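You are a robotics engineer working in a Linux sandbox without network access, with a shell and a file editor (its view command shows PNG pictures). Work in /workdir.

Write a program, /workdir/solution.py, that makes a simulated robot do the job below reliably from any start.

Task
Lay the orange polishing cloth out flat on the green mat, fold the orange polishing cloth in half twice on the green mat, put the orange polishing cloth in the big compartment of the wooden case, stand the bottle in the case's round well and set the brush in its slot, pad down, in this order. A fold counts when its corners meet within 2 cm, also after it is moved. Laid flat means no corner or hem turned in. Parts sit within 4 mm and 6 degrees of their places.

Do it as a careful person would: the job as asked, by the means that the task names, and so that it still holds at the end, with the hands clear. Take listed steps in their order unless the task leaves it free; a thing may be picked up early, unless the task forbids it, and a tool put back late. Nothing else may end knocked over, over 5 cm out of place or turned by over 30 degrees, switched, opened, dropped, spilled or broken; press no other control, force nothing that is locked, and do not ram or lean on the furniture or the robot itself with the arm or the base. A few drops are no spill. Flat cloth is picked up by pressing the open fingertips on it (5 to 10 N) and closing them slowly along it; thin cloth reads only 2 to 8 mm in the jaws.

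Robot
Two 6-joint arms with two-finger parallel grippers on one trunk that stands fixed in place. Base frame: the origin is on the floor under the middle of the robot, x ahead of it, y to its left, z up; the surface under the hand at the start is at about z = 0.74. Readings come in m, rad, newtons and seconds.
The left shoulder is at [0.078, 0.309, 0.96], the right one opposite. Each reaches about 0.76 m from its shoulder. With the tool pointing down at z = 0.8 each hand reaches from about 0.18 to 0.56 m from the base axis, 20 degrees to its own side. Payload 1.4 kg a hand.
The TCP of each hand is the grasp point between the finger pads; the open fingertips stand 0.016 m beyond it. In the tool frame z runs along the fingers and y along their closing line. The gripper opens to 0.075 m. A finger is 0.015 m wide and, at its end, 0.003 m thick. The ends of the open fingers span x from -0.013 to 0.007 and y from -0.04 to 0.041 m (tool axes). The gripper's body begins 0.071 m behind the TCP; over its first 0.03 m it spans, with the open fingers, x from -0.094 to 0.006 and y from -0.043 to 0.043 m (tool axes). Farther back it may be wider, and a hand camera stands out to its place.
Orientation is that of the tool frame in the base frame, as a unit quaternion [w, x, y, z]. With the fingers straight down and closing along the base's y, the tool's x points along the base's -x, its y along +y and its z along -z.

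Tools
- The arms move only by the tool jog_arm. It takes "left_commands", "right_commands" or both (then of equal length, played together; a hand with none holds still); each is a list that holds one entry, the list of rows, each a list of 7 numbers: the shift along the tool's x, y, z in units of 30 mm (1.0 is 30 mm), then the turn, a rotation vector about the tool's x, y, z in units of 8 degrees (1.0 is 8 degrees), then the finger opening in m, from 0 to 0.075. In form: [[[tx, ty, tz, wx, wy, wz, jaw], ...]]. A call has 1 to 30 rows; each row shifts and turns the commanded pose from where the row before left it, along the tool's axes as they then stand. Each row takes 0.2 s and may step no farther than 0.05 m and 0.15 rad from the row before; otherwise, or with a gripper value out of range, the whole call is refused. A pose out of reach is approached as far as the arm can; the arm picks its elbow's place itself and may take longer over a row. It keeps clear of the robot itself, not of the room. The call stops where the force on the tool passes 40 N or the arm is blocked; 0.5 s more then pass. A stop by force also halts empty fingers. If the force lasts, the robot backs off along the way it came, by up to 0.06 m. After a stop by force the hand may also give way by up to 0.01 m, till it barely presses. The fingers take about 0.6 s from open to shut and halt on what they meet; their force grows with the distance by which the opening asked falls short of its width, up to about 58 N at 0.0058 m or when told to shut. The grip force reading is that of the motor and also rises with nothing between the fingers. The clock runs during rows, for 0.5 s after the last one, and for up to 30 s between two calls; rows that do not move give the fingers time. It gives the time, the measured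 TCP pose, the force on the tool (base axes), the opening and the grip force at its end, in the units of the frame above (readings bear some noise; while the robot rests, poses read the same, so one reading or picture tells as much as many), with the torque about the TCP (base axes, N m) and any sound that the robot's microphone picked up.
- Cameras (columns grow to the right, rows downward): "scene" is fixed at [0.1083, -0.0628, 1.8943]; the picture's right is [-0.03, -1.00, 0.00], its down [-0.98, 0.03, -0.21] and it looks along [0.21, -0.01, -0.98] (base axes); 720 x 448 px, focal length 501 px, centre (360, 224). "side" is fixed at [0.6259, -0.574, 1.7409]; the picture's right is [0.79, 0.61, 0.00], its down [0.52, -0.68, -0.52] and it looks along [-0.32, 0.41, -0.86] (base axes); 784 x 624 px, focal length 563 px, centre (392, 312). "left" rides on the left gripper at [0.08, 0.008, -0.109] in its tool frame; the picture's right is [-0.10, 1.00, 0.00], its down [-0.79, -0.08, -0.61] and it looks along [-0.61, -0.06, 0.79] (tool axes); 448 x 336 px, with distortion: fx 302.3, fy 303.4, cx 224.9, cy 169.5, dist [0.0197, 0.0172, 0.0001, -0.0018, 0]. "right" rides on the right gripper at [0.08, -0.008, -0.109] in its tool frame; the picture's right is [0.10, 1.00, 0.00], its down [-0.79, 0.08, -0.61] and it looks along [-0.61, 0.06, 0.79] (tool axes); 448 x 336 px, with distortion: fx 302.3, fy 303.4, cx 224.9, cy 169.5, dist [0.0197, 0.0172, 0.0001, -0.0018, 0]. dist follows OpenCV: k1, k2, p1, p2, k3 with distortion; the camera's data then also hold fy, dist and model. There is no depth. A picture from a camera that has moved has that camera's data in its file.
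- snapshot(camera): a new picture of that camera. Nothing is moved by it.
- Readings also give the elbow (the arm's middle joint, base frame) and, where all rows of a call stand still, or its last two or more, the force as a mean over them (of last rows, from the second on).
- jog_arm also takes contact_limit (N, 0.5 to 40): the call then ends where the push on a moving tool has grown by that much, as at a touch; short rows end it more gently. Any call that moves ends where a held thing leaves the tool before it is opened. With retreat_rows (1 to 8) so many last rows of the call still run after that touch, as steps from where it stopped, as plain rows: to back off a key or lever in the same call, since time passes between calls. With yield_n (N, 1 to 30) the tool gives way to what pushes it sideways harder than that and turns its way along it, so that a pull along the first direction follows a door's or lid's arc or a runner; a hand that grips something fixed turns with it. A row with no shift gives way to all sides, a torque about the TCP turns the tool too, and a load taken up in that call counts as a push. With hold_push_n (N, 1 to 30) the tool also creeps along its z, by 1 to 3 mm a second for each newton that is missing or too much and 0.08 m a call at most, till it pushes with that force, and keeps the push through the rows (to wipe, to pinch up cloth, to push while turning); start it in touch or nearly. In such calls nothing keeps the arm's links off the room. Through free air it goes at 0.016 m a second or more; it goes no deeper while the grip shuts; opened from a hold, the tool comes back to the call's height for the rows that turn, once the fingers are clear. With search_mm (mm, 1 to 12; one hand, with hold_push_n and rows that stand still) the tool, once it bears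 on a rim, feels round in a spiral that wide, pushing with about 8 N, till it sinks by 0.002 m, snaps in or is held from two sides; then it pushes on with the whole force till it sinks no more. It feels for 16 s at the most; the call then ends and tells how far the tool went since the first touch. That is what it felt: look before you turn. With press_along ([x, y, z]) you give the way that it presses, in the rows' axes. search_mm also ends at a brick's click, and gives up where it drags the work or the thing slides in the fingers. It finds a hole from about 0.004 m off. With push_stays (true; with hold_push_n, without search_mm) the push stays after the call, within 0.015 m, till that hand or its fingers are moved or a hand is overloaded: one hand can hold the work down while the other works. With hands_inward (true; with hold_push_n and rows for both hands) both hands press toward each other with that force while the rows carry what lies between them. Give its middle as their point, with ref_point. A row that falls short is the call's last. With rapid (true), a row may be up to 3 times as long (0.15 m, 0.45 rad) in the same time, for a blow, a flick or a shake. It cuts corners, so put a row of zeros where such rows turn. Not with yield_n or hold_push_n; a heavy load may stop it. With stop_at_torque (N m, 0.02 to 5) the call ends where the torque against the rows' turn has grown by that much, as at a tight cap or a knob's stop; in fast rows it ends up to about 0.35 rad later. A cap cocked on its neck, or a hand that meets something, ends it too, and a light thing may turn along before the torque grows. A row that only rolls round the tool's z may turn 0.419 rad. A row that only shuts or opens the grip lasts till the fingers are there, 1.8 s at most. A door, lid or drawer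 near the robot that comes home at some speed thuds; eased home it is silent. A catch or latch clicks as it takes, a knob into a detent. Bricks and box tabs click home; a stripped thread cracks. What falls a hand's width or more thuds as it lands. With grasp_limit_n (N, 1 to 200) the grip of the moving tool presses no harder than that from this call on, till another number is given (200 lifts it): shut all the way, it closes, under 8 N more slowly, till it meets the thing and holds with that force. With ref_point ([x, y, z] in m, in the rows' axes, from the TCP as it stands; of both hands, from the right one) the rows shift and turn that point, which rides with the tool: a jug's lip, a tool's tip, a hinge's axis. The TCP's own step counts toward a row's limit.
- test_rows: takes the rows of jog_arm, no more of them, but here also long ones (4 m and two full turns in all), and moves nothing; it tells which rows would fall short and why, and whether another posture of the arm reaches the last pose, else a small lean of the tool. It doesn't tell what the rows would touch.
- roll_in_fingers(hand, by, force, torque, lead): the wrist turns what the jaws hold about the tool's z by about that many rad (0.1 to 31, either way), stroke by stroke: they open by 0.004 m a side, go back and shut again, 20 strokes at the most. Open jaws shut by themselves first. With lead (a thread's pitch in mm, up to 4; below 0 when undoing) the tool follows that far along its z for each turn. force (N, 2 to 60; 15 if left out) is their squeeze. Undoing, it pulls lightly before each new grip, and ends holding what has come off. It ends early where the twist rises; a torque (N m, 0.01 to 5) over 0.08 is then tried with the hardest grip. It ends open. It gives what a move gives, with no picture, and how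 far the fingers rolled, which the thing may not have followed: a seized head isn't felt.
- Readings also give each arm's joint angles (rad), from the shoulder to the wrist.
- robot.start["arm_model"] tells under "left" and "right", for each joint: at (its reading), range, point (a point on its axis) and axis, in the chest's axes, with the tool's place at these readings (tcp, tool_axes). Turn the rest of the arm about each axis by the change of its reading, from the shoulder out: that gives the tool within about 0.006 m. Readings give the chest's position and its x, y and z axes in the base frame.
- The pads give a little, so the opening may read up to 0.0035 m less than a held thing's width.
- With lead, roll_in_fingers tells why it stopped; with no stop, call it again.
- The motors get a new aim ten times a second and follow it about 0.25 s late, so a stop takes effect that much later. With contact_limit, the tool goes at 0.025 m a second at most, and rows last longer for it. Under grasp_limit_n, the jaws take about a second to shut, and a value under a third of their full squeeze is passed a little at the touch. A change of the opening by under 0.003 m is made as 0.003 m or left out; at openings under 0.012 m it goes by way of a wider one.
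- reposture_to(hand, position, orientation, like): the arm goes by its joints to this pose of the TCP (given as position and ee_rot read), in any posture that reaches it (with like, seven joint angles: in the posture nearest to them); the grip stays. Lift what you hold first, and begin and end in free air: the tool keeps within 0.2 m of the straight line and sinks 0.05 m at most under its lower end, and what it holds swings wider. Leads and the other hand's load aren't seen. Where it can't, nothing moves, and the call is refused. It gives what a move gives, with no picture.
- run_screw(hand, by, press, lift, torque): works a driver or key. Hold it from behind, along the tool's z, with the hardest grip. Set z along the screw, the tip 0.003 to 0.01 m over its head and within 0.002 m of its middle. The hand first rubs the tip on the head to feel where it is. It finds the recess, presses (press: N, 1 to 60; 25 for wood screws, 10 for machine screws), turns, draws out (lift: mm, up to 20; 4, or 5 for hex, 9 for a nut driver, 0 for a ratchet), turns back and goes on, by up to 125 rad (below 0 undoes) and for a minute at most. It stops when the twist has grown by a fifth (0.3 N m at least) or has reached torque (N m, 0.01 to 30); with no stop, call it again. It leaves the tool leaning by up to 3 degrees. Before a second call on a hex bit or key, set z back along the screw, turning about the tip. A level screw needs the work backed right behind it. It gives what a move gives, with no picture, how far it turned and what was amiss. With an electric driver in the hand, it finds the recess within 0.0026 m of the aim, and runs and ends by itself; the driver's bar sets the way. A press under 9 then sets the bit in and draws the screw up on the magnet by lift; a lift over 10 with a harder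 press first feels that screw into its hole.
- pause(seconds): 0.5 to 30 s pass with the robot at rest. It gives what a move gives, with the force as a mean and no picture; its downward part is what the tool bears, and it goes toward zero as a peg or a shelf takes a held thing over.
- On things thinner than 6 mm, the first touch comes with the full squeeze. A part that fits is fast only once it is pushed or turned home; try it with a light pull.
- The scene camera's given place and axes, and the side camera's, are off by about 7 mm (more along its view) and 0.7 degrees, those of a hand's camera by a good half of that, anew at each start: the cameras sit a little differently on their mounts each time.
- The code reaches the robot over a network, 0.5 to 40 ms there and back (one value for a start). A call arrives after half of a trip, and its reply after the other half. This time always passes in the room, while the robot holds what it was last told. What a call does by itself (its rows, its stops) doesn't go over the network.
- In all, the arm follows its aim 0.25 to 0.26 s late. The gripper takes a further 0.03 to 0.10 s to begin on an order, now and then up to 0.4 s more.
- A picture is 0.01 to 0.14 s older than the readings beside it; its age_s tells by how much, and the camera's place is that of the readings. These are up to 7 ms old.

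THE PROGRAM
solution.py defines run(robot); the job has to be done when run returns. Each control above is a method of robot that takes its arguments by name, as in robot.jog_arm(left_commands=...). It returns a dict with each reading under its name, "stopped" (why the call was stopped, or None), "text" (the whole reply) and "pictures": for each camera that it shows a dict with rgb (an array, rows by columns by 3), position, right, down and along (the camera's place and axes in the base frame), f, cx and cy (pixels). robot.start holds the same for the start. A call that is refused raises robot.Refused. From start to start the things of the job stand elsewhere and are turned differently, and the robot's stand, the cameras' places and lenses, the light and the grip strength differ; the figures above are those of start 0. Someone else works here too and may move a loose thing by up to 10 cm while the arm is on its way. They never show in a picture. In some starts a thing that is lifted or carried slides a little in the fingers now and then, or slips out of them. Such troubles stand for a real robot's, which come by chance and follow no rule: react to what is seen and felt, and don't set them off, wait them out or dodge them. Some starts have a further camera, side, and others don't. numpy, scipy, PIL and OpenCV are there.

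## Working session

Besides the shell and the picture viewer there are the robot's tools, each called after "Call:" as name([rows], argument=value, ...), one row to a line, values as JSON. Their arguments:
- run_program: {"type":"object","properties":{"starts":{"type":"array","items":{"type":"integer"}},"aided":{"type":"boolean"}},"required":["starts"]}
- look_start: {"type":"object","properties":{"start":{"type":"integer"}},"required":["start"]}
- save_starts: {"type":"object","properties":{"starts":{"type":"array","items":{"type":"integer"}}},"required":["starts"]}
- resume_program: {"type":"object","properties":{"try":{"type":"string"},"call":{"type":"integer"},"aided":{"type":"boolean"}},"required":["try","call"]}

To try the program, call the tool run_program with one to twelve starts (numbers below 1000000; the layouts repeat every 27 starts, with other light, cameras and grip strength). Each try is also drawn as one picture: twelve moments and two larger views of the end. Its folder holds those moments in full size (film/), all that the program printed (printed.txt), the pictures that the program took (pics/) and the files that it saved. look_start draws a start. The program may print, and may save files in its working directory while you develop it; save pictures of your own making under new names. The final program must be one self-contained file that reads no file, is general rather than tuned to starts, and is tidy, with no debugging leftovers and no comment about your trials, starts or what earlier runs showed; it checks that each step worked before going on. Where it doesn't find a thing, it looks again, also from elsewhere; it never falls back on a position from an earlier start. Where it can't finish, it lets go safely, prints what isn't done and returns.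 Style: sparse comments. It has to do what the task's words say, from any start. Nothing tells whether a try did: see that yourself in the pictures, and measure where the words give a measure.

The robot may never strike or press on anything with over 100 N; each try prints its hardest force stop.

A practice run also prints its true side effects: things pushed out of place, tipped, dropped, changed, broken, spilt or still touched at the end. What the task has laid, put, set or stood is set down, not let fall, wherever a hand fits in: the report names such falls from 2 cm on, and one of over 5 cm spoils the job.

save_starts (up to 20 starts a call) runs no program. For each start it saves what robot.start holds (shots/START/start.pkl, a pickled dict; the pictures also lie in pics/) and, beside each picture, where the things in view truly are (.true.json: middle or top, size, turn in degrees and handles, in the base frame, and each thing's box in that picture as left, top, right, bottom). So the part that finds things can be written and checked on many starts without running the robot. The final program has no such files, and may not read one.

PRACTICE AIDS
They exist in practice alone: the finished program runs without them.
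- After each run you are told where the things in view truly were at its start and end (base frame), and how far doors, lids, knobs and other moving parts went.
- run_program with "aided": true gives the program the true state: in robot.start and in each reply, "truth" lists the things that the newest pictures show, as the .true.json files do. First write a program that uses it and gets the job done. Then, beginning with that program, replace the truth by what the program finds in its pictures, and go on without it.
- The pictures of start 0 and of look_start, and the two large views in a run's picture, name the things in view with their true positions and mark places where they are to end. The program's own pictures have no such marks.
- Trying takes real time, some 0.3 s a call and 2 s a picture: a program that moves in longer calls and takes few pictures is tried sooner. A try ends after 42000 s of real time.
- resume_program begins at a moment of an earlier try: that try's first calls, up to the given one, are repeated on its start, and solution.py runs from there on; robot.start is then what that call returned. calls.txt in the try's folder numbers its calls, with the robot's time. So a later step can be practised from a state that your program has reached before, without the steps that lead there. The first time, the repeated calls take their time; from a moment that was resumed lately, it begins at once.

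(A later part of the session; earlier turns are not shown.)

```bash
cd /workdir; cat src/e_fold.py
```

```text
# ---------------------------------------------------------------- folding and packing the cloth

FOUR_LAYERS = 0.0021
SHOVEL, BITE = 1.05, 0.026
VAR = {}  # DEV
BRINK = (-0.04, 0.07), (-0.015, 0.04), (0.03, 0.028)
Grip = namedtuple("Grip", "outs tilts gap push light lead stack")
SINGLE = Grip((0.076, 0.076), (0.47, 0.47), GAP, 6, 0.3, 0.0025, 0.004)
DOUBLE = Grip((0.05, 0.046), (0.47, 0.65), OPEN, 12, 4, 0.0, 0.006)


def check_unmoved(rig, shape, *arms):
    """The hands' cameras have to find the cloth where the survey did. Parts that stand up look displaced to them,
    so each alarm in a row takes more."""
    worst = 0
    for view in map(rig.look, arms):
        cloth, bare = (view.sample(mask, shape.grid.points(height)) > 0.5
                       for mask, height in zip(cloth_pixels(view), (0.01, 0.002)))
        depth = shape.depth()
        steep = np.linalg.norm(shape.grid.xy - view.pos[:2], axis=-1) < 1.6 * (view.pos[2] - TABLE)
        wrong = steep & bare & (depth > 0.012) | largest(steep & cloth) & (depth < -0.015) & (depth > -0.035)
        worst = max(worst, wrong.sum() * shape.grid.step ** 2)
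    if worst > 3e-4: print('   unmoved', int(worst * 1e6))  # DEV
    rig.alarms = rig.alarms + 1 if worst > 0.001 * (1 + rig.alarms) else 0
    must(not rig.alarms, "the cloth has been moved")


def halved(rig, lead):
    """Whether the cloth reaches equally far on both sides of each hand."""
    spans = []
    for arm in rig.arms:
        view, grip, yaw = rig.look(arm), tip(arm)[:2] + lead, facing(arm.pose[1])
        for side in (1, -1):
            points = np.array([[at(grip + t * way(yaw) + s * way(yaw + side * np.pi / 2), 0.002)
                                for s in np.arange(0.05, 0.135, 0.001)] for t in np.arange(0, 0.025, 0.003)])
            spans.append(0.05 + 0.001 * np.median(view.sample(cloth_pixels(view)[0], points).sum(1)))
        keep(rig, 'tent', [view]); c = (own(rig)[:, :2] - grip) @ rot([0, 0, yaw])[:2, :2]; c = c[c[:, 0] < 0.1]; c = c[np.argsort(-c[:, 1])]; print('  [%d] tent' % rig.robot.n, arm.side[0], mm(spans[-2:]), 'true', mm(c[:, 1]), mm(c[:, 0]), 'w', mm(arm.width * 10))  # DEV
    return np.ptp(spans) < 0.012


def excess(rig):
    """By how much the strip's near and far corners lie farther from the raised ridge than they should."""
    view, grip = rig.look(rig.right), tip(rig.right)[:2]
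    grid, across = Grid(grip, 0.14, 0.001), unit(tip(rig.left)[:2] - grip)
    seen = grid.xy[ndi.binary_opening(view.sample(cloth_pixels(view)[0], grid.points(0.002)) > 0.5)] - grip
    ahead, inward = np.r_[cross(seen, across), 0], np.r_[seen @ across, 0]
    keep(rig, 'tent', [view]); print('  [%d] ridge %d true' % (rig.robot.n, rig.sway), mm(np.abs(cross(own(rig)[rig.order][:, :2] - grip, across)) - 0.088), 'w', mm([a.width * 10 for a in rig.arms]), end=' ')  # DEV
    return np.array([side * ahead[np.argmax((side * ahead - 0.7 * inward) * (inward < 0.03))] for side in (-1, 1)]) - 0.088


def take_middle(rig, shape, grip):
    """Both hands pinch the cloth's middle line, each on its own side. Where a finger has left the strip's lower
    layer behind, that finger stands still the next time and the other one comes to it."""
    corners = shape.box()[0]
    hems = {side: (corners[1, side] + corners[-1, side]) / 2 for side in (1, -1)}
    centre, across = (hems[1] + hems[-1]) / 2, unit(hems[1] - hems[-1])
    if grip is DOUBLE:
        across = way(shape.misfit(TURNED)[1] + np.pi / 2)
        centre = np.mean([rim(shape, centre, way(heading(across) + side * np.pi / 2)) for side in (1, -1)], 0)
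    centre = (rim(shape, centre, across) + rim(shape, centre, -across)) / 2
    ahead = way(heading(across) - np.pi / 2)
    drift = 0.5 * rig.sway * ahead * (grip is DOUBLE)
    start = -drift * (grip.gap + 0.025) * (rig.sway < 0)
    places = {arm: (centre - start - grip.lead * ahead + arm.sign * out * across, tool(heading(-arm.sign * across), tilt))
              for arm, out, tilt in zip(rig.arms, grip.outs, grip.tilts)}
    if min(arm.margin(tipped(xy + start, 0, R)) for arm, (xy, R) in places.items()) < 0.04:
        if grip is DOUBLE:
            turn(rig, shape, TURNED, (rig.mat.local(centre)[0] - 0.01, lane(rig) + 0.02), 0.05)
        else:
            near = {arm: corners[-1, arm.sign] + 0.014 * np.array([1, -arm.sign]) for arm in rig.arms}
            stroke(rig, {arm: (xy, xy + [-0.022, 0.004]) for arm, xy in near.items()})
        raise Setback("the cloth was out of reach")
    above = {arm: tipped(centre + arm.sign * 0.116 * across, 0.06, R) for arm, (xy, R) in places.items()}
    must(rig.swing(above, jaw=grip.gap))
    check_unmoved(rig, shape, *rig.arms)
    if grip is DOUBLE: print('   pre', mm(np.abs((own(rig)[rig.order][:, :2] - centre) @ ahead)))  # DEV
    good = pinch(rig, places, grip.gap, grip.push, light=grip.light, start=start, drift=drift)
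    good = good and rig.move({arm: tipped(xy, 0.03, R) for arm, (xy, R) in places.items()}, speed=0.08, rest=1)
    if good and grip is DOUBLE:
        near, far = excess(rig)
        print('seen', mm([near, far]))  # DEV
        good = FOUR_LAYERS < rig.right.width < 0.006 and max(near, far, abs(near - far)) < 0.009
        rig.sway = 1 if far > near else -1
    elif good:
        good = halved(rig, grip.lead * ahead)
    if not good:
        iron(rig, places, min(grip.gap + 0.004, OPEN), 0.35 * grip.push, start)
        raise Setback("the pinch missed the middle")
    say(rig, 'pinched')  # DEV


def fold(rig, shape, grip, crease):
    """Both hands lift the cloth by its middle line and draw it over the table's edge, one half on the other."""
    mat = rig.mat
    take_middle(rig, shape, grip)
    span, (x, y) = between(rig) + 0.006, mat.local((tip(rig.left) + tip(rig.right)) / 2)

    def pose(arm, xy, height):
        R = tool(mat.yaw - arm.sign * np.pi / 2, grip.tilts[arm is rig.right])
        return tipped(xy, height, R) if arm.margin(tipped(xy, height, R)) > 0.06 else nearest(rig, arm, xy, height, R)

    def go(path, y=lane(rig), span=span, **options):
        goals = {arm: [pose(arm, mat.point(x, y + arm.sign * span / 2), height) for x, height in path] for arm in rig.arms}
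        must(rig.move(goals, **options) or not rig.left.holding)

    go([(x - 0.01, 0.06), (x - 0.06, 0.14)], y, speed=0.1)
    go([(rig.edge - 0.045, 0.14)], rest=2)
    rel(rig, 'hang' + '12'[grip is DOUBLE], mat.yaw)  # DEV
    go([*[(rig.edge + s, height) for s, height in BRINK], (rig.edge + 0.075, grip.stack), (crease, grip.stack)], speed=0.12, rest=1)
    rel(rig, 'laid' + '12'[grip is DOUBLE], mat.yaw)  # DEV
    rig.left.holding = rig.right.holding = 0.0
    go([(crease + 0.012, 0.008)], speed=0.06, jaw=0.02, rest=2)
    go([(crease + 0.022 + grip.gap / 2, 0.01), (crease + 0.032 + grip.gap / 2, 0.05)], speed=0.06, jaw=OPEN)
    rel(rig, 'free' + '12'[grip is DOUBLE], mat.yaw)  # DEV
    go([(crease, 0.08)], span=0.23)


def fold_once(rig, shape):
    ordered(rig)  # DEV
    fold(rig, shape, SINGLE, np.clip(rig.mat.local([0.48, 0])[0], -0.005, 0.05) - 0.015)


def fold_twice(rig, shape):
    fold(rig, shape, DOUBLE, -0.03 - 0.015 * remote(rig))


def turn(rig, shape, size, place, angle=np.pi / 2):
    """The right hand's open fingertips bear on the folded cloth, turn it and slide it to this place on the mat."""
    def pose(share, height):
        *xy, yaw = first + share * (last - first)
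        return tipped(xy, height, tool(yaw - 0.35, 0.45))

    arm, first = rig.right, np.hstack(shape.misfit(size)[:2])
    last = np.r_[rig.mat.point(*place), rig.mat.yaw + angle]
    must(rig.swing({arm: pose(0, 0.07)}, jaw=OPEN))
    check_unmoved(rig, shape, arm)
    must(rig.move({arm: [pose(0, height) for height in (0.03, 0.006)]}, speed=0.12))
    rig.send({arm: [(arm.pressing(pose(share, 0), 4), OPEN) for share in np.r_[0, 0, np.linspace(0, 1.07, 19), 1.07, 1]]})
    rig.move({arm: [pose(1, height) for height in (0.01, 0.04)]}, speed=0.12)
    rel(rig, 'turned', rig.mat.yaw)  # DEV


def turn_strip(rig, shape):
    rig.sway = -1
    turn(rig, shape, STRIP, (-0.015 - 0.02 * remote(rig), lane(rig)), np.pi / 2 + 0.1)


def turn_square(rig, shape):
    turn(rig, shape, SQUARE, (-0.045, -0.005))


def rim(shape, centre, outward):
    """The middle of the outline's side that faces this way."""
    d = shape.ring - centre
    far = (d @ outward)[(np.abs(cross(d, outward)) < 0.03) & (d @ outward > 0.03)]
    must(len(far), "the cloth has been moved")
    return centre + np.median(far) * outward


def scoop(rig, shape):
    """The right hand pins the folded cloth while a finger of the left one slides under its crease. Unlike a pinch,
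    this takes all layers and does not shift them."""
    arm, pin = rig.arms
    centre, yaw, _ = shape.misfit(SQUARE)
    outward, R = way(yaw + np.pi / 2), tool(yaw, 0, -SHOVEL)
    crease = rim(shape, centre, outward)

    def shovel(out, height, width=0.04, push=0):
        toe = np.array([-0.003, width / 2 + 0.003, TIP])
        pose = at(crease + out * outward, height) - R @ toe, R
        return (arm.pressing(pose, push, toe), width) if push else pose

    def pinning(height):
        return tipped(crease - 0.085 * outward, height, tool(yaw + np.pi / 2, 0.45))

    must(arm.margin(shovel(-BITE, 0)) > 0.03, "the cloth is out of reach")
    must(rig.swing({arm: shovel(0.04, 0.07), pin: pinning(0.07)}, jaw=OPEN))
    check_unmoved(rig, shape, pin)
    arm.jaw = 0.04
    must(rig.move({arm: [shovel(0.015, h) for h in (0.03, 0.008)], pin: [pinning(h) for h in (0.03, 0.008)]}, speed=0.1))
    rig.send({pin: [(pin.pressing(pinning(0.003), 4), OPEN)],
              arm: [shovel(out, 0, push=1.5) for out in np.r_[0.015, 0.015, np.linspace(0.015, -BITE, 6), -BITE]]})
    rel(rig, 'under', yaw + np.pi / 2, arm); shot(rig, pin, 'f')  # DEV
    rig.send({arm: [(arm.nominal(shovel(-BITE, 0.002, width)), width) for width in (0.03, 0.02, 0.01, 0, 0, 0)]})
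    rig.move({pin: [pinning(h) for h in (0.01, 0.05)]}, speed=0.12)
    rig.park(pin)
    rel(rig, 'wedged 0 w%d' % (arm.width * 1e4), yaw + np.pi / 2, arm)  # DEV
    if not (clasps(arm) and arm.width > FOUR_LAYERS):
        unclasp(rig, [arm], 0.012)
        rig.move({arm: [shovel(0.01, h, 0.012) for h in (0.004, 0.04)]}, speed=0.1)
        raise Setback("the left hand did not get under all layers")
    return crease - BITE * outward


def tow(rig, arm, tilt, path, speed=0.1):
    """Draws the cloth by the crease in the jaws through (x, y, height, lean); the hand turns as the cloth trails."""
    last, course, poses = np.r_[tip(arm), path[0][3]], facing(arm.aim[1]) + arm.sign * np.pi / 2, []
    for stop in path:
        for *xy, height, lean in np.linspace(last, stop, int(norm(stop[:3] - last[:3]) / 0.018) + 2)[1:]:
            course = heading(xy - last[:2] + 0.08 * way(course))
            poses.append(nearest(rig, arm, xy, height, tool(course - arm.sign * np.pi / 2, tilt, -arm.sign * lean)))
            last = np.r_[xy, height, lean]
    must(rig.move({arm: poses}, speed=speed))


def pack(rig, shape):
    """The left hand tows the cloth over the case's rim into the bay; hanging free, its layers would fan out."""
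    arm, case = rig.left, rig.case
    grip, tilt = scoop(rig, shape), 0
    path = (-0.185, 0.048, 0.9), (-0.05, 0.048, 0.7), (0.0, 0.034, 0.6), (0.046, 0.022, 0.5)
    tow(rig, arm, tilt, [np.r_[grip + [0, 0.03], 0.025, SHOVEL],
                         *(np.r_[case.point(BAY + [0, s]), height, lean] for s, height, lean in path)])
    yaw = heading(case.R[:, 1]) - np.pi / 2
    rel(rig, 'bay', yaw + np.pi / 2, arm)  # DEV
    unclasp(rig, [arm], 0.018)
    rig.move({arm: [nearest(rig, arm, case.point(BAY + [0, s]), height, tool(yaw, tilt, -lean))
                    for s, height, lean in ((0.06, 0.028, 0.3), (0.07, 0.06, 0.3), (0.06, 0.1, 0.3))]}, speed=0.08)


def on_case(rig):
    """The cloth in or on the case, whose wood is of its hue but darker."""
    rig.left.jaw = OPEN
    view = inspect(rig, rig.left, at(rig.case.point(BAY), FLOOR), 0.24)
    keep(rig, 'bay', [view])  # DEV
    return Shape([view], Grid(rig.case.point((0, 0)), 0.24, 0.001), height=FLOOR + 0.004, dimmest=-0.55)


def is_packed(rig):
    shape = on_case(rig)
    if shape.area > 0.001: print('   bay', spreadof(rig), mm(shape.misfit(SQUARE)[2]), mm(np.ptp(shape.ring, axis=0)), mm(np.abs([rig.case.local(xy) - BAY for xy in shape.ring]).max(0)))  # DEV
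    return shape.fits(SQUARE, 0.014) and max(np.abs(rig.case.local(xy) - BAY).max() for xy in shape.ring) < 0.083


def fetch(rig):
    """Takes hold of the cloth if it lies in the case or on top of it."""
    arm = rig.left
    for _ in range(3):
        rig.park()
        on_table = survey(rig).area
        shape = on_case(rig)
        in_bay = np.abs((shape.grid.xy - rig.case.point(BAY)) @ rig.case.R[:2, :2]).max(-1) < 0.045
        if shape.area > 0.001 and shape.depth()[in_bay].max() > 0.02:
            spot = shape.deepest(in_bay), FLOOR
        elif shape.area > 0.001 and on_table < 0.003 and shape.depth().max() > 0.015:
            spot = shape.deepest(), RIM
        else:
            return False
        if take_top(rig, [arm], *spot):
            return True
        release(rig, [arm])
    return False


def advance(rig, step, shape, size, within):
    """Tries the step as long as the cloth's outline is of this size; returns the outline that comes of it."""
    for _ in range(7):
        must(shape.fits(size, within), "the cloth lies askew")
        done = False
        try:
            step(rig, shape)
            done = True
        except Setback as setback:
            print('  setback', step.__name__, setback)  # DEV
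            must(not any(arm.holding for arm in rig.arms), setback)
        release(rig, rig.arms)
        shape = survey(rig)
        say(rig, step.__name__ + ' %s' % (mm([shape.misfit(z)[2] for z in (FLAT, STRIP, TURNED, SQUARE)]) if shape.area > 0.001 else None))  # DEV
        if done:
            return shape
    raise Setback("the hands did not get hold of the cloth")


def is_square(rig, shape):
    views = []
    for arm in rig.arms:
        arm.jaw = OPEN
        views.append(inspect(rig, arm, at(shape.centre), 0.24))
        rig.park(arm)
    keep(rig, 'sq', views)  # DEV
    shape = Shape(views, Grid(shape.centre, 0.14, 0.001), rig.obstacles, 0.003)
    if shape.area > 0.001: print('   square', spreadof(rig), mm(shape.misfit(SQUARE)[2]), mm(cv2.minAreaRect(shape.ring.astype(np.float32))[1]))  # DEV
    return shape.fits(SQUARE, 0.012)


def fold_and_pack(rig, shape):
    shape = advance(rig, fold_once, shape, FLAT, 0.012)
    shape = advance(rig, turn_strip, shape, STRIP, 0.014)
    shape = advance(rig, fold_twice, shape, TURNED, 0.016)
    shape = advance(rig, turn_square, shape, SQUARE, 0.03)
    must(shape.area > 0.001 and is_square(rig, shape), "the corners do not meet")
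    locate_case(rig)
    advance(rig, pack, shape, SQUARE, 0.03)
    must(is_packed(rig), "the cloth does not lie folded in the case")


def put_cloth_away(rig):
    for attempt in range(12):
        try:
            return fold_and_pack(rig, spread(rig, attempt > 0))
        except Setback as setback:
            print("Spreading the cloth anew:", setback)
        if not any(arm.holding for arm in rig.arms):
            fetch(rig)
    raise Failed("the cloth would not stay folded")
```

```bash
cd /workdir; cat src/b_hands.py
```

```text
# ---------------------------------------------------------------- fingertips on the table

POINT = np.array([0.005, 0, TIP])
HULL = np.array([[0.115, 0.03, -0.085], [0.115, -0.03, -0.085], [-0.094, 0.043, -0.071],
                 [-0.094, -0.043, -0.071], [0.006, 0.043, -0.071], [0.006, -0.043, -0.071]])
BALLS = np.array([[-0.01, 0, -0.035, 0.028], [-0.045, 0, -0.1, 0.055], [-0.045, 0, -0.165, 0.067],
                  [-0.05, 0, -0.23, 0.065], [0.085, 0, -0.11, 0.035]])
ROLL = 1.8
GAP = 0.046
STANDS = 0.019


def tipped(xy, height, R):
    """The pose that puts the fingertips at this place."""
    return at(xy, height) - R @ POINT, R


def tip(arm):
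    p, R = arm.pose
    return p + R @ POINT - at([0, 0])


def facing(R):
    """The yaw of an orientation, whatever its lean."""
    axis = np.cross(R[:, 2], -UP)
    upright = rot(unit(axis) * np.arctan2(norm(axis), -R[2, 2])) @ R
    return heading(-upright[:, 0])


def clearance(rig, pose):
    """How far the gripper's body and camera keep off the table, the things on it and the trunk."""
    p, R = pose
    hull = p + HULL @ R.T - at([0, 0])
    gaps = hull[:, 2]
    for centre, half, top in rig.obstacles:
        gaps = np.minimum(gaps, np.maximum((np.abs(hull[:, :2] - centre) - half).max(1) - 0.012, hull[:, 2] - top))
    wrist, lens = p + R @ WRIST, p + R @ BALLS[4, :3]
    return np.array([gaps.min() - 0.008, max(wrist[0] - 0.22, wrist[2] - 1.03),
                     max(lens[0] - 0.2, lens[2] - 0.93, abs(lens[1]) - 0.38)])


def clear(rig, pose):
    return clearance(rig, pose).min() > 0


def apart(poses):
    """The gap between the two hands."""
    sets = []
    for arm, (p, R) in poses.items():
        pivots = arm.chain(arm.joints((p, R))[0])[1]
        sets.append((np.vstack([p + BALLS[:, :3] @ R.T, pivots[3], (pivots[2] + pivots[3]) / 2]),
                     np.r_[BALLS[:, 3], 0.053, 0.045]))
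    (a, ra), (b, rb) = sets
    return (np.linalg.norm(a[:, None] - b, axis=2) - ra[:, None] - rb).min()


def rollable(arm, xy, yaw):
    return arm.bearing(xy) + np.clip(wrap(yaw - arm.bearing(xy)), -ROLL, ROLL)


def reach(rig, arm, xy, height, yaw, least=0.0, skew=0.0):
    """Fingertips at this place, leaning by `least` or as much more as is needed; `skew` keeps the wrist to its side."""
    out = arm.bearing(xy) - arm.sign * skew
    axis = np.array([np.sin(out), -np.cos(out), 0])
    upright, best = tool(rollable(arm, xy, yaw)), None
    for tilt in np.r_[np.arange(least, 1.45, 0.04), np.arange(least - 0.04, -0.6, -0.04)]:
        pose = tipped(xy, height, rot(tilt * axis) @ upright)
        margin = arm.margin(pose) if clear(rig, pose) else -9
        if margin > 0.12:
            return pose
        if best is None or margin > best[0]:
            best = margin, pose
    return best[1]


def nearest(rig, arm, xy, height, R, beside=None):
    """Fingertips at this place, the tool turned from R no more than joints, trunk and the other hand's pose demand."""
    ideal = tipped(xy, height, R)
    shift, turned = arm.nominal(ideal)[0] - ideal[0], arm.nominal(ideal)[1]

    def misses(change):
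        pose = tipped(xy, height, rot(change) @ R)
        room = apart({arm: pose, rig.other(arm): beside}) - 0.03 if beside else 0
        slack = arm.joints((pose[0] + shift, rot(change) @ turned))[1] - 0.12
        return np.r_[change * [1, 1, 1.5], 15 * np.minimum(np.r_[slack, 6 * clearance(rig, pose), 6 * room], 0)]

    return tipped(xy, height, rot(least_squares(misses, np.zeros(3), xtol=1e-3).x) @ R)


def carry(rig, paths, speed=0.2, least=0.3, skew=0.0, **options):
    """Takes fingertips through waypoints (x, y, height, yaw); `least` and `skew` hold for both hands, or come in pairs."""
    least, skew = (dict(zip(rig.arms, np.broadcast_to(value, 2))) for value in (least, skew))
    last = {arm: np.r_[arm.aim[0] + arm.aim[1] @ POINT - at([0, 0]), facing(arm.aim[1])] for arm in paths}
    tilt = {arm: np.arccos(min(1, -arm.aim[1][2, 2])) for arm in paths}
    goals = {arm: [] for arm in paths}
    for i in range(max(len(path) for path in paths.values())):
        ends = {arm: np.array(path[min(i, len(path) - 1)], float) for arm, path in paths.items()}
        for arm in paths:
            for w in (last[arm], ends[arm]):
                w[3] = rollable(arm, w, w[3])
        count = max(max(norm(ends[a][:3] - last[a][:3]) / (0.2 * speed), abs(ends[a][3] - last[a][3]) / 0.11)
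                    for a in paths)
        count = max(1, int(np.ceil(count)))
        for arm, k in product(paths, range(count)):
            w = last[arm] + (ends[arm] - last[arm]) * (k + 1) / count
            tilt[arm] += np.clip(least[arm] - tilt[arm], -0.07, 0.07)
            goals[arm].append(reach(rig, arm, w[:2], w[2], w[3], tilt[arm], skew[arm]))
        last = ends
    return rig.move(goals, speed=0.21, **options)


def pinch_tool(rig, arm, xy, ridge, slack=0.7, least=0.0, beside=None, flips=(0, np.pi)):
    """An orientation that sets both fingertips down, about `ridge` running between them, or None."""
    out, other = arm.bearing(xy), rig.other(arm)
    options = product(flips, np.linspace(-slack, slack, 2 * int(slack / 0.1) + 1), np.arange(least, 0.66, 0.05))
    options = sorted(options, key=lambda o: 2 * abs(o[1]) + 1.2 * o[2] + 0.3 * abs(wrap(ridge + o[0] + o[1] - out)))
    for (margin, room), (flip, turn, tilt) in product(((0.1, 0.04), (0.1, 0.015), (0.04, 0.015)), options):
        yaw = ridge + flip + turn
        if abs(wrap(yaw - out)) < ROLL + 0.15 * (len(flips) == 1):
            R = tool(yaw, tilt * np.sign(np.cos(yaw - out)))
            low = tipped(xy, 0, R)
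            if (arm.margin(low) > margin and arm.margin(tipped(xy, 0.03, R)) > margin - 0.02 and clear(rig, low)
                    and apart({arm: low, other: beside or other.aim}) > room):
                return R
    return None


def hover(rig, places, gap, height=0.07):
    """Holds each hand over its place so that its camera has the place in sight."""
    poses = {}
    for arm, (xy, R) in places.items():
        sight = R @ unit([-0.36, 0, 1])
        p = at(xy) - R @ arm.lens
        poses[arm] = p + sight * (TABLE + height - (p + R @ POINT)[2]) / sight[2], R
        if arm.margin(poses[arm]) < 0.02 or not clear(rig, poses[arm]):
            poses[arm] = reach(rig, arm, xy, height, facing(R), np.arccos(min(1, -R[2, 2])))
    return rig.swing(poses, jaw=gap)


def bear(rig, places, steps, floor=0.0):
    """Plays steps (force, jaw, shift from the places) with the fingertips on the cloth."""
    rig.send({arm: [(arm.pressing(tipped(xy + shift, floor, R), force), jaw) for force, jaw, shift in steps]
              for arm, (xy, R) in places.items()})


def pinch(rig, places, gap=GAP, push=6.0, floor=0.0, light=None, start=0.0, drift=0.0):
    """Each arm presses its open fingertips on the cloth at `start` from its (xy, orientation) and shuts them as it
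    drifts there. Once the ridge stands they press only with the force `light`, so that it stays in their middle."""
    down = {arm: [tipped(xy + start, floor + h, R) for h in (0.03, 0.008)] for arm, (xy, R) in places.items()}
    if not rig.move(down, speed=0.12, jaw=gap):
        return None
    bear(rig, places, [(force, gap, start) for force in np.linspace(0, push, 4)], floor)
    if light:
        steps = [(push, gap, shift) for shift in np.linspace(start, -drift * (gap + 0.03), 5)[1:] if np.any(drift)]
        steps += [(push, jaw, -drift * jaw) for jaw in np.linspace(gap, STANDS, int((gap - STANDS) / 0.005) + 1)]
        bear(rig, places, steps + [(light, STANDS, -drift * STANDS)] * 3, floor)
        bear(rig, places, [(light, jaw, -drift * jaw) for jaw in np.linspace(STANDS, 0, 5)[1:]], floor)
    else:
        rig.grip(list(places), 0, 4)
    rig.move({arm: tipped(xy, floor + 0.015, R) for arm, (xy, R) in places.items()}, speed=0.1)
    return all([clasps(arm) for arm in places])


def clasps(arm):
    """Whether there is cloth in the shut jaws; if so, each move from now on watches that it stays."""
    arm.holding = 0.0007 if arm.width > 0.0007 else 0.0
    return bool(arm.holding)


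def unclasp(rig, arms, gap):
    for arm in arms:
        arm.holding = 0.0
    rig.grip(arms, gap, 2)


def back_off(rig, arms):
    """Draws each hand back along its fingers and up."""
    poses = {arm: arm.aim for arm in arms if tip(arm)[2] < 0.13}
    if poses:
        rig.swing({arm: (p - 0.04 * R[:, 2] + UP * max(0.01, 0.06 - tip(arm)[2]), R) for arm, (p, R) in poses.items()})


def let_go(rig, arms, gap=0.025):
    unclasp(rig, arms, gap)
    back_off(rig, arms)


def iron(rig, places, gap, push, start):
    """Undoes a pinch: the fingertips bear lightly on the cloth and spread it as they open."""
    rig.move({arm: tipped(xy, 0.006, R) for arm, (xy, R) in places.items()}, speed=0.1)
    for arm in places:
        arm.holding = 0.0
    bear(rig, places, [(push, t * gap, t * start) for t in (0, 0, 0.25, 0.5, 0.75, 1, 1)])
    rig.move({arm: [tipped(xy + start, h, R) for h in (0.01, 0.04)] for arm, (xy, R) in places.items()}, speed=0.12)


def stroke(rig, strokes):
    """Each arm sets its shut fingertips on the cloth and drags it along its (from, to)."""
    def along(arm, share, height):
        start, end = strokes[arm]
        return nearest(rig, arm, start + (end - start) * share, height, tools[arm])

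    tools = {}
    for arm, (start, end) in strokes.items():
        far = max(start, end, key=lambda xy: norm(xy - arm.base))
        yaw = arm.bearing(far) - 1.5 * arm.sign * (norm(far - arm.base) > 0.57)
        tools[arm] = reach(rig, arm, far, 0.01, yaw, 0.3)[1]
    above = {arm: reach(rig, arm, strokes[arm][0], 0.06, facing(R), np.arccos(-R[2, 2])) for arm, R in tools.items()}
    stages = above, *({arm: along(arm, share, 0) for arm in tools} for share in (0, 1))
    must(min(map(apart, stages)) > 0.015, "there is no room for both hands")
    must(rig.swing(above, jaw=0))
    must(rig.move({arm: [along(arm, 0, height) for height in (0.03, 0.006)] for arm in tools}, speed=0.12))
    count = 1 + int(max(norm(end - start) for start, end in strokes.values()) / 0.01)
    shares = np.r_[0, 0, np.arange(1, count + 1) / count, 1]
    must(rig.send({arm: [(arm.pressing(along(arm, t, 0), 3.0), 0) for t in shares] for arm in tools}))
    rig.move({arm: [along(arm, 1, height) for height in (0.01, 0.03)] for arm in tools}, speed=0.12)
    rig.park()
```

```bash
cd /workdir; grep -n -A40 ' flat' runs/241_start108/log.txt | cut -c1-260 | head -90
```

```text
18:[143 219s] flat open 0.98 top 16 [[-139,167,1],[-140,-88,7],[114,-92,6],[112,156,16]] w [0, 0]
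19-  [153] tent l [103, 107] true [97, -105] [-43, -56] w 16
20-  [154] tent r [105, 105] true [106, -102] [-47, -50] w 16
21-[154 243s] pinched open 0.80 top 51 [[-119,170,1],[-120,-85,7],[88,-88,6],[83,158,17]] w [16, 16]
22-  [157] hang1  258/258 [[-43,12,3],[-35,-242,-4],[-22,-245,-5]] b [-211, 151, 32]
23-  [159] laid1  256/256 [[0,5,0],[-5,-251,8],[-7,-251,0]] b [-116, 162, 1]
24-  [162] free1  257/257 [[-1,5,0],[-6,-252,8],[-8,-252,0]] b [-114, 164, 1]
25-[168 261s] fold_once [84, 12, 133, 71] open 0.51 top 22 [[-115,169,1],[-120,-88,9],[-122,-88,1],[-114,164,1]] w [250, 246]
26-  [174] turned 255/255 [[-2,-3,0],[253,7,8],[253,5,0]] b [-162, -24, 1]
27-[179 278s] turn_strip [78, 132, 11, 72] open 0.49 top 22 [[-164,-27,1],[91,-17,9],[91,-19,1],[-162,-24,1]] w [250, 248]
28-   pre [127, 129, 126, 126]
29-  [189] ridge -1 true [-1, 2, 34, 60] w [28, 18] seen [4, 23]
30-  setback fold_twice the pinch missed the middle
31-[197 304s] fold_twice [83, 72, 15, 72] open 0.49 top 20 [[-127,-37,1],[112,3,10],[131,27,1],[-113,-40,1]] w [246, 250]
32-   pre [118, 131, 112, 134]
33-  [207] ridge 1 true [-1, -1, 1, 24] w [32, 28] seen [-2, 16]
34-  setback fold_twice the pinch missed the middle
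35-[215 340s] fold_twice [76, 75, 13, 75] open 0.51 top 16 [[-110,-47,1],[128,19,8],[146,46,1],[-81,-49,1]] w [250, 250]
36-   pre [107, 134, 113, 138]
37-  [225] ridge 1 true [3, 19, -5, 21] w [32, 98] seen [18, 13]
38-  setback fold_twice the pinch missed the middle
39-[233 377s] fold_twice [71, 72, 13, 72] open 0.51 top 16 [[-121,-37,2],[123,12,10],[140,32,1],[-102,-41,1]] w [250, 246]
40-   pre [118, 135, 114, 135]
41-  [243] ridge -1 true [5, 21, -1, 34] w [72, 100] seen [18, 27]
42-  setback fold_twice the pinch missed the middle
43-[251 405s] fold_twice [75, 77, 15, 78] open 0.51 top 18 [[-106,-39,1],[134,25,6],[154,56,1],[-76,-45,1]] w [250, 248]
44-   pre [111, 137, 111, 139]
45-  [261] ridge 1 true [1, 18, -20, 26] w [28, 28] seen [15, 19]
46-  setback fold_twice the pinch missed the middle
47-[269 442s] fold_twice [85, 78, 19, 80] open 0.51 top 17 [[-89,-52,1],[132,25,4],[159,62,1],[-56,-50,1]] w [246, 250]
48-  again the cloth lies askew
49-[278 449s] free area 0.50 stray 20 open 0.51 top 17 [[-89,-52,1],[132,25,4],[159,62,1],[-56,-50,1]] w [250, 250]
50-[291 479s] trail right far 0.212 open 0.43 top 51 [[-66,-51,9],[102,-98,1],[38,9,46],[-65,22,14]] w [250, 16]
51-   take left [-53, 10] c3 miss 16 body 0.0 tilt 0.65 gap 40 w 20
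52-[303 514s]   hang 0.187 of 0.200 open 0.22 top 258 [[-112,-5,92],[-101,-4,183],[-71,49,100],[-141,174,242]] w [20, 16]
53-[310 521s] folded open 0.40 top 48 [[-47,2,8],[95,-31,1],[-30,59,1],[78,178,9]] w [20, 246]
54-   corners [([28, -82], 222, 7.2, 0.7, ''), ([-43, 4], 181, 7.5, 0.8, 'T'), ([110, -62], 198, 12.0, 0.99, '')]
55-   take right [-50, 7] c0 miss 5 body -0.8 tilt 0.45 gap 46 w 18
56-[322 539s]   hang 0.185 of 0.187 open 0.16 top 268 [[103,-62,244],[106,-70,78],[95,119,99],[94,159,215]] w [20, 18]
57-[328 543s]   lying 167 open 0.68 top 34 [[-206,-66,25],[-30,-102,5],[-50,112,1],[-224,163,10]] w [20, 18]
58-[335 551s] over1 open 0.63 top 23 [[-197,-68,-90],[-34,-99,5],[-54,115,2],[-186,159,-64]] w [252, 248]
--
74:[427 717s] flat open 1.00 top 9 [[111,-96,2],[-144,-95,1],[-136,162,1],[116,161,1]] w [0, 0]
75-  [437] tent l [105, 105] true [104, -102] [-45, -53] w 16
76-  [438] tent r [96, 105] true [98, -98] [-49, -56] w 16
77-[438 736s] pinched open 0.80 top 46 [[80,-102,1],[-116,-91,1],[-113,165,1],[93,154,1]] w [16, 16]
78-  [441] hang1  260/261 [[-36,6,10],[-37,-206,5],[0,-252,8]] b [-217, 153, 33]
79-  [443] laid1  264/264 [[4,7,0],[7,-222,0],[23,-256,2]] b [-122, 149, 1]
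80-  [446] free1  266/266 [[4,7,0],[5,-224,0],[23,-258,1]] b [-122, 150, 1]
81-[452 754s] fold_once [85, 17, 75, 70] open 0.47 top 34 [[-99,-108,2],[-117,-74,1],[-118,157,1],[-122,150,1]] w [246, 248]
82-  again the cloth lies askew
83-  [458] coarse    bottle err [-0.7 -0.6  0. ] s0.72 tilt 0.0/0 yaw 0.0/47.0 in case [65, 267, 49]
84-  [460] close     bottle err [-0.9  0.7  0. ] s0.59 tilt 0.0/0 yaw -0.8/47.0 in case [65, 267, 49]
85-      band [-0.486 -0.865 -1.246] 0.59 0.45
86-   tilt 0.44999999999999996 True
87-      band [-0.772 -1.1   -1.744] 0.63 0.50
88-  [462] near      bottle err [-1.3  1.2  0. ] s0.63 tilt 0.0/0 yaw 16.4/47.0 in case [65, 267, 49]
89-      band [-0.751 -1.084 -1.714] 0.63 0.52
90-  [464] near      bottle err [-1.3  0.8  0. ] s0.63 tilt 0.0/0 yaw 16.4/47.0 in case [65, 267, 49]
91-     settle 1 [-0.1 -1.1 -1.6]
92-   width 0.032 20.7
93-      band [-0.788 -1.086 -1.779] 0.62 0.30
94-  [468] gripped   bottle err [-0.7  0.1  0. ] s0.62 tilt 0.0/0 yaw 16.4/47.0 in case [64, 268, 49]
95-[469 780s] over
96-  [470] expected  bottle err [-1.5 -0.1  0.4] s0.00 tilt 1.2/1 yaw -27.4/3.0 in case [56, -83, 89]
97-  [470] carried   bottle err [-1.  -0.2 -0.1] s0.66 tilt 1.0/1 yaw -27.4/3.0 in case [56, -83, 89]
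98-  [470] case      case   err [ 0.4 -0.1  0. ] s0.38 tilt 0.0/0 yaw -0.3/0.0 in case [0, 0, 18]
99-      band [-0.892 -1.159 -1.78 ] 0.66 0.30
100-     settle 2 [-0.1 -0.8 -0.5]
101-      path [-4.1  2.6  7.6] [-1.5 -0.5 -0.7]
102-      path [-3.6  1.4 -1.9] [-3.3  0.4  3.5]
103-      band [-0.688 -1.042 -1.715] 0.61 0.42
104-  [480] end       bottle err [-1.2 -0.2  0. ] s0.61 tilt 0.0/0 yaw -27.6/3.0 in case [55, -86, 59]
105-  [480] case      case   err [-0. -1.  0.] s0.53 tilt 0.0/0 yaw -0.6/-1.0 in case [0, 0, 18]
106-      off [-0.7  0.8  0. ]
107-[480 793s] stowed
108-  [484] coarse    brush  err [0.3 0.4 0. ] s0.75 tilt 0.0/0 yaw 9.2/9.0 in case [-34, 163, 20]
109-  [486] close     brush  err [-0.7  1.   0. ] s0.68 tilt 0.0/0 yaw 9.0/9.0 in case [-34, 163, 20]
110-      back 0.01 -0.02 -0.07  0.68 0.63
111-   tilt 0.3 True
112-      back -0.00 -0.04 0.19  0.66 0.30
113-  [488] near      brush  err [1.5 1.5 0. ] s0.66 tilt 0.0/0 yaw 8.9/9.0 in case [-34, 163, 20]
114-      back 0.02 0.02 -0.32  0.65 0.51
```

```bash
cd /workdir; for d in runs/241_*; do echo "== $d"; grep -E 'turn_strip \[|   pre |ridge|free2|square ' $d/log.txt | cut -c1-110 | sed -e 's/open.*//' ; done
```

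```text
== runs/241_start108
[179 278s] turn_strip [78, 132, 11, 72] 
   pre [127, 129, 126, 126]
  [189] ridge -1 true [-1, 2, 34, 60] w [28, 18] seen [4, 23]
   pre [118, 131, 112, 134]
  [207] ridge 1 true [-1, -1, 1, 24] w [32, 28] seen [-2, 16]
   pre [107, 134, 113, 138]
  [225] ridge 1 true [3, 19, -5, 21] w [32, 98] seen [18, 13]
   pre [118, 135, 114, 135]
  [243] ridge -1 true [5, 21, -1, 34] w [72, 100] seen [18, 27]
   pre [111, 137, 111, 139]
  [261] ridge 1 true [1, 18, -20, 26] w [28, 28] seen [15, 19]
== runs/241_start109
[214 339s] turn_strip [68, 127, 4, 67] 
   pre [126, 119, 127, 122]
  [235] ridge -1 true [11, 0, -12, 9] w [26, 30] seen [6, 0]
  [243] free2  62/62 [[16,-7,5],[36,-50,-2],[6,-31,-2]] b [-154, -17, 3]
[260 405s] turn_square [97, 119, 119, 18] 
   square 60/60 16 [157, 138]
== runs/241_start110
[300 478s] turn_strip [70, 67, 3, 68] 
   pre [128, 115, 125, 125]
  [310] ridge -1 true [15, -5, -8, 12] w [18, 29] seen [13, 0]
   pre [126, 118, 116, 128]
  [339] ridge -1 true [11, -5, -8, 13] w [20, 33] seen [8, 3]
  [347] free2  48/48 [[23,-4,1],[27,-40,-3],[3,-24,-3]] b [-140, -41, 4]
[364 574s] turn_square [100, 124, 117, 17] 
   square 47/47 16 [143, 152]
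== runs/241_start113
[175 272s] turn_strip [78, 68, 7, 68] 
   pre [126, 131, 122, 128]
  [185] ridge -1 true [-5, -2, 2, 36] w [30, 22] seen [0, 25]
   pre [89, 114, 78, 116]
  [203] ridge 1 true [-27, -4, -42, -8] w [19, 76] seen [-5, -9]
[329 529s] turn_strip [71, 129, 3, 65] 
   pre [127, 127, 126, 125]
  [339] ridge -1 true [5, 0, -23, -10] w [24, 32] seen [6, -8]
== runs/241_start114
[230 363s] turn_strip [73, 69, 5, 70] 
   pre [123, 128, 124, 130]
  [240] ridge -1 true [-3, 1, 17, 34] w [26, 29] seen [0, 16]
   pre [125, 131, 120, 130]
  [258] ridge 1 true [-1, 0, 1, 17] w [26, 26] seen [-1, 15]
[462 736s] turn_strip [82, 70, 10, 70] 
   pre [134, 115, 128, 119]
  [472] ridge -1 true [13, -7, 0, 19] w [21, 26] seen [20, 14]
   pre [127, 118, 124, 130]
  [490] ridge -1 true [10, -7, 0, 18] w [23, 31] seen [18, 14]
   pre [121, 123, 120, 134]
  [508] ridge -1 true [11, 11, -3, 16] w [23, 29] seen [17, 13]
   pre [121, 127, 118, 135]
  [526] ridge -1 true [12, 13, -4, 16] w [29, 31] seen [18, 13]
   pre [121, 126, 119, 134]
  [544] ridge -1 true [14, 10, -1, 19] w [31, 29] seen [19, 17]
   pre [120, 127, 117, 135]
  [562] ridge -1 true [11, 13, 1, 18] w [31, 36] seen [14, 16]
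   pre [120, 126, 120, 134]
  [580] ridge 1 true [18, 12, -8, 10] w [29, 31] seen [17, 9]
== runs/241_start116
[185 283s] turn_strip [66, 128, 4, 68] 
   pre [130, 122, 130, 124]
  [195] ridge -1 true [22, 13, 0, 18] w [31, 20] seen [17, 19]
[324 507s] turn_strip [69, 126, 4, 66] 
   pre [129, 127, 127, 125]
  [334] ridge -1 true [-4, -9, -3, -9] w [27, 31] seen [-6, -4]
  [342] free2  21/21 [[5,0,2],[16,-13,0],[14,-10,0]] b [-124, -30, 1]
[359 556s] turn_square [106, 127, 130, 13] 
   square 20/20 13 [131, 135]
== runs/241_start117
== runs/241_start122
[331 525s] turn_strip [67, 67, 4, 67] 
   pre [126, 128, 126, 128]
  [352] ridge -1 true [-1, 2, 18, 36] w [22, 106] seen [8, 10]
   pre [124, 132, 116, 130]
  [370] ridge 1 true [-1, -1, -23, 22] w [22, 34] seen [2, 12]
== runs/241_start124
[365 614s] turn_strip [68, 133, 6, 71] 
   pre [130, 122, 126, 125]
  [375] ridge -1 true [14, 0, -2, 13] w [35, 29] seen [14, 27]
   pre [123, 132, 119, 132]
  [393] ridge 1 true [19, 16, -41, 9] w [29, 29] seen [16, 20]
== runs/241_start128
[326 532s] turn_strip [71, 127, 5, 69] 
   pre [128, 126, 126, 128]
  [336] ridge -1 true [12, 2, -6, 15] w [19, 34] seen [13, 0]
   pre [126, 125, 115, 131]
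  [354] ridge -1 true [2, 2, -1, 28] w [39, 21] seen [2, 25]
== runs/241_start129
[244 394s] turn_strip [69, 125, 4, 68] 
   pre [129, 117, 128, 124]
  [254] ridge -1 true [6, -4, -6, 61] w [19, 27] seen [5, -3]
  [262] free2  199/199 [[58,-150,16],[64,-188,5],[65,-83,4]] b [-191, 132, -3]
[464 776s] turn_strip [69, 67, 6, 67] 
   pre [119, 128, 114, 129]
  [474] ridge -1 true [-8, 1, -10, 15] w [27, 32] seen [1, 0]
  [482] free2  44/44 [[-3,1,1],[20,-36,-2],[-3,-32,-2]] b [-126, -32, 3]
[499 826s] turn_square [98, 121, 116, 18] 
   square 43/44 19 [139, 161]
== runs/241_start131
[175 269s] turn_strip [66, 126, 4, 68] 
   pre [125, 120, 124, 123]
[398 627s] turn_strip [70, 126, 4, 68] 
   pre [120, 123, 120, 124]
   pre [122, 120, 96, 125]
  [435] ridge -1 true [-8, -13, -39, 28] w [26, 31] seen [-7, 21]
```

```bash
cd /workdir; python3 tools/f4.py '210_*' 2>&1 | cut -c1-220 | head -70
```

```text
210_start102
210_start81 
  flat@160,273s off(-2,5)(-4,5) p16 [-29,-30,42,39] w2329 l91/98 r74/88 SQ17 (1,-5)(9,1)(16,-5) MAT18 m14 [133,132] w28:13 BAY23 m8 AGAIN(cloth does not l) 
  flat@404,680s off(-2,-1)(-1,4) p10 [-20,-26,33,33] w2327 l89/80 r96/88 SQ22 (17,-14)(19,-10)(12,-12) MAT28 m10 [141,133] w28:33 BAY36 m9 AGAIN(cloth does not l)
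210_start83 
  flat@264,456s off(-11,0)(-6,9) !the cloth has be !the cloth has be !the cloth has be !the cloth has be AGAIN(hands did not ge) 
  flat@475,792s off(-3,6)(-6,1) p10 [-20,-26,37,37] w2730 l90/86 r90/91 SQ41 (7,-15)(18,-36)(17,-37) MAT41 m17 [137,144] AGAIN(corners do not m)
210_start84 
  flat@144,215s off(0,7)(-6,9) p10 [-27,-32,31,25] w2327 l90/96 r87/101 SQ21 (0,-1)(15,1)(0,15) MAT21 m22 [134,138] AGAIN(corners do not m) 
  flat@460,775s off(5,-2)(-1,12) !far p16 [-24,-24,29,26] w2803 !the pinch missed p10 [-26,-31,28,22] w2727 l91/78 r88/103 SQ23 (7,3)(3,-10)(-12,7) MAT22 m7 [141,135] w38:27 BAY37 m10
210_start85 
  flat@298,526s off(-5,2)(-5,1) p16 [-25,-22,40,30] w2525 l90/96 r98/99 SQ21 (-2,-2)(12,-5)(-5,8) MAT21 m17 [134,134] AGAIN(corners do not m)
210_start86 
  flat@186,311s off(-2,-2)(-1,-3) p10 [-21,-33,30,29] w2428 l89/94 r93/94 SQ39 (10,-2)(38,-8)(35,-7) MAT39 m15 [133,145] w31:24 BAY30 m11 
  flat@424,682s off(-3,-2)(-4,0) p16 [-25,-34,28,29] w2427 l87/93 r84/93 SQ31 (15,-7)(29,-11)(25,-9) MAT32 m16 [145,133] AGAIN(corners do not m)
210_start87 
  flat@203,345s off(-1,1)(-5,4) p16 [-41,-37,34,35] w2332 l92/108 r91/89 SQ7 (1,-1)(6,-3)(4,-6) MAT7 m17 [133,133] AGAIN(corners do not m) 
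  flat@438,733s off(0,0)(-2,1) p10 [-36,-37,34,31] w4238 l91/95 r96/87 SQ19 (1,1)(17,-4)(-1,3) MAT19 m22 [125,138] AGAIN(corners do not m)
210_start89 STOP120 (left hand): the arm was blocked (arm near the oth 
  flat@264,472s off(-1,-2)(-4,4) p16 [-38,-31,36,36] w2325 l95/90 r95/90 SQ22 (-2,2)(5,-16)(0,-20) MAT23 m22 [135,145] AGAIN(corners do not m) 
  flat@453,799s off(-4,1)(-4,3) p10 [-31,-31,39,38] w2531 l90/96 r84/93 SQ10 (-1,-3)(9,-4)(7,-2) MAT11 m22 [134,134] AGAIN(corners do not m)
210_start90 
  flat@249,418s off(5,2)(-5,3) p16 [-30,-31,39,39] w2428 l96/102 r92/88 SQ14 (2,3)(13,-5)(4,3) MAT13 m19 [139,130] AGAIN(corners do not m) EXC the bottle would not go into its place []
210_start93 
  flat@192,304s off(-5,-1)(1,-3) p16 [-19,-24,31,33] w2932 l88/94 r104/91 SQ33 (16,-8)(30,-13)(26,-12) MAT33 m21 [149,131] AGAIN(corners do not m)
210_start95 STOP107 (left hand): the arm was blocked (arm near the oth STOP147 (left hand): the arm was blocked (arm near the oth 
  flat@494,763s off(-7,-7)(2,-5) !far p10 [-25,-29,35,30] w2626 l91/95 r105/95 SQ26 (14,-8)(24,-9)(16,-6) MAT25 m15 [135,143] w26:22 BAY25 m6
210_start97 
  flat@362,626s off(0,5)(-8,8) p16 [-31,-34,31,12] w2426 l94/95 r93/110 SQ42 (-1,-3)(4,-4)(-27,24) MAT41 m19 [156,130] AGAIN(corners do not m)
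```

```bash
cd /workdir; ls; ls -d src_bak*; for f in $(ls -tr src/exp*.py); do echo "$(basename $f .py) $(date -r $f +%d.%H:%M): $(grep -h '^def ' $f | sed -e 's/def //; s/(.*//' | tr '\n' ' ')"; done | cut -c1-130
```

```text
pics
runs
shots
solution.py
src
src_bak_060
src_bak_108
src_bak_127
src_bak_128
src_bak_136
src_bak_161
src_bak_166
src_bak_184
src_bak_189
src_bak_195
src_bak_200
src_bak_204
src_bak_206
src_bak_210
src_bak_239
start0
tools
view
src_bak_060
src_bak_108
src_bak_127
src_bak_128
src_bak_136
src_bak_161
src_bak_166
src_bak_184
src_bak_189
src_bak_195
src_bak_200
src_bak_204
src_bak_206
src_bak_210
src_bak_239
exp_cal 02.12:07: quat reach rows_between run 
exp1 02.12:18: orange pinch run 
exp2 02.12:22: run 
exp3 02.12:26: orange tipped reach_tool pinch run 
exp5 02.12:38: rows_to run 
exp4 02.12:41: main 
exp6 02.12:53: lay take_two near_pair main 
exp7 02.12:56: trial main 
exp9 02.13:14: main 
exp10 02.13:31: near_pinch edge_path main 
exp11 02.13:33: by_place main 
exp12 02.13:36: main 
exp13 02.13:40: main 
exp14 02.13:44: main 
exp15 02.13:46: main 
exp16 02.13:49: main 
exp17 02.13:54: restore main 
exp8 02.14:17: main 
exp18 02.15:07: main 
exp19 02.15:19: main 
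exp20 02.19:04: main 
exp21 02.20:50: put_down2 main 
exp23 02.21:21: main 
exp24 02.22:26: main 
exp25 02.22:42: blade scoop main 
exp26 02.22:46: closeups blade scoop main 
exp22 02.23:57: closeups cloth_part main 
exp27 03.00:32: blade press_row shot edge_pinch pin unpin hook test end_of main 
exp28 03.00:45: closeups blade shot main 
exp29 03.01:31: shot outside main 
exp30 03.01:36: shot both outside main 
exp31 03.01:44: shot all3 nip flip nearest drag main 
exp32 03.01:49: shot all3 nip zlay nearest main 
exp33 03.02:50: main 
exp34 03.03:36: main 
exp35 03.03:40: main 
exp36 03.03:44: main 
exp37 03.03:46: fold2 main 
exp38 03.03:55: wedge grip_a grip_b lay_in main 
exp40 03.04:19: spreadof main 
exp41 03.06:10: main 
exp42 03.06:19: main 
exp43 03.06:22: main 
exp44 03.06:24: main 
exp45 03.06:39: main 
exp46 03.06:43: main 
exp47 03.07:17: main 
exp48 03.07:29: main 
exp50 03.07:40: fold_once main 
exp49 03.07:42: main 
exp51 03.07:46: main 
exp52 03.08:26: main 
exp54 03.08:39: main 
exp53 03.08:59: spreadof main 
exp55 03.09:05: spreadof main 
exp56 03.09:19: spreadof wedge tuck main 
exp58 03.10:29: spreadof main 
exp59 03.12:08: lay_over main 
exp57 03.21:18: main 
exp60 03.22:12: main 
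exp61 03.22:16: main 
exp62 03.22:50: main 
exp63 03.23:04: main 
exp64 04.00:23: main 
exp65 04.01:31: main 
exp66 04.01:34: main 
exp70 04.01:52: fold_a arch main 
exp71 04.01:59: trial main 
exp72 04.02:17: main 
exp73 04.03:22: smooth trial main 
exp74 04.04:02: main 
exp76 04.04:39: main rel variants 
exp77 04.04:50: main 
exp78 04.04:55: main 
exp79 04.05:00: tap main 
exp80 04.05:33: form cycle main 
exp81 04.05:48: duo front main 
exp82 04.05:52: main 
exp83 04.06:00: main 
exp75 04.06:15: main 
exp84 04.06:29: main 
exp86 04.07:33: main 
exp87 04.07:40: main 
exp85 04.08:33: main 
exp88 04.08:47: closeup main 
exp90 04.09:26: closeup strip_order main 
exp91 04.09:30: meas pull main 
exp89 04.09:39: closeup main 
exp93 04.11:13: main 
exp94 04.11:58: open_out main 
exp92 04.12:23: main 
exp95 04.13:03: main 
exp96 04.13:35: main 
exp98 04.13:56: shovel arch fold_twice main 
exp99 04.14:20: nudge main 
exp97 04.14:27: slow_pinch main 
exp100 04.14:36: cycle main 
exp101 04.15:01: stamp main 
exp102 04.15:08: cycle main 
```

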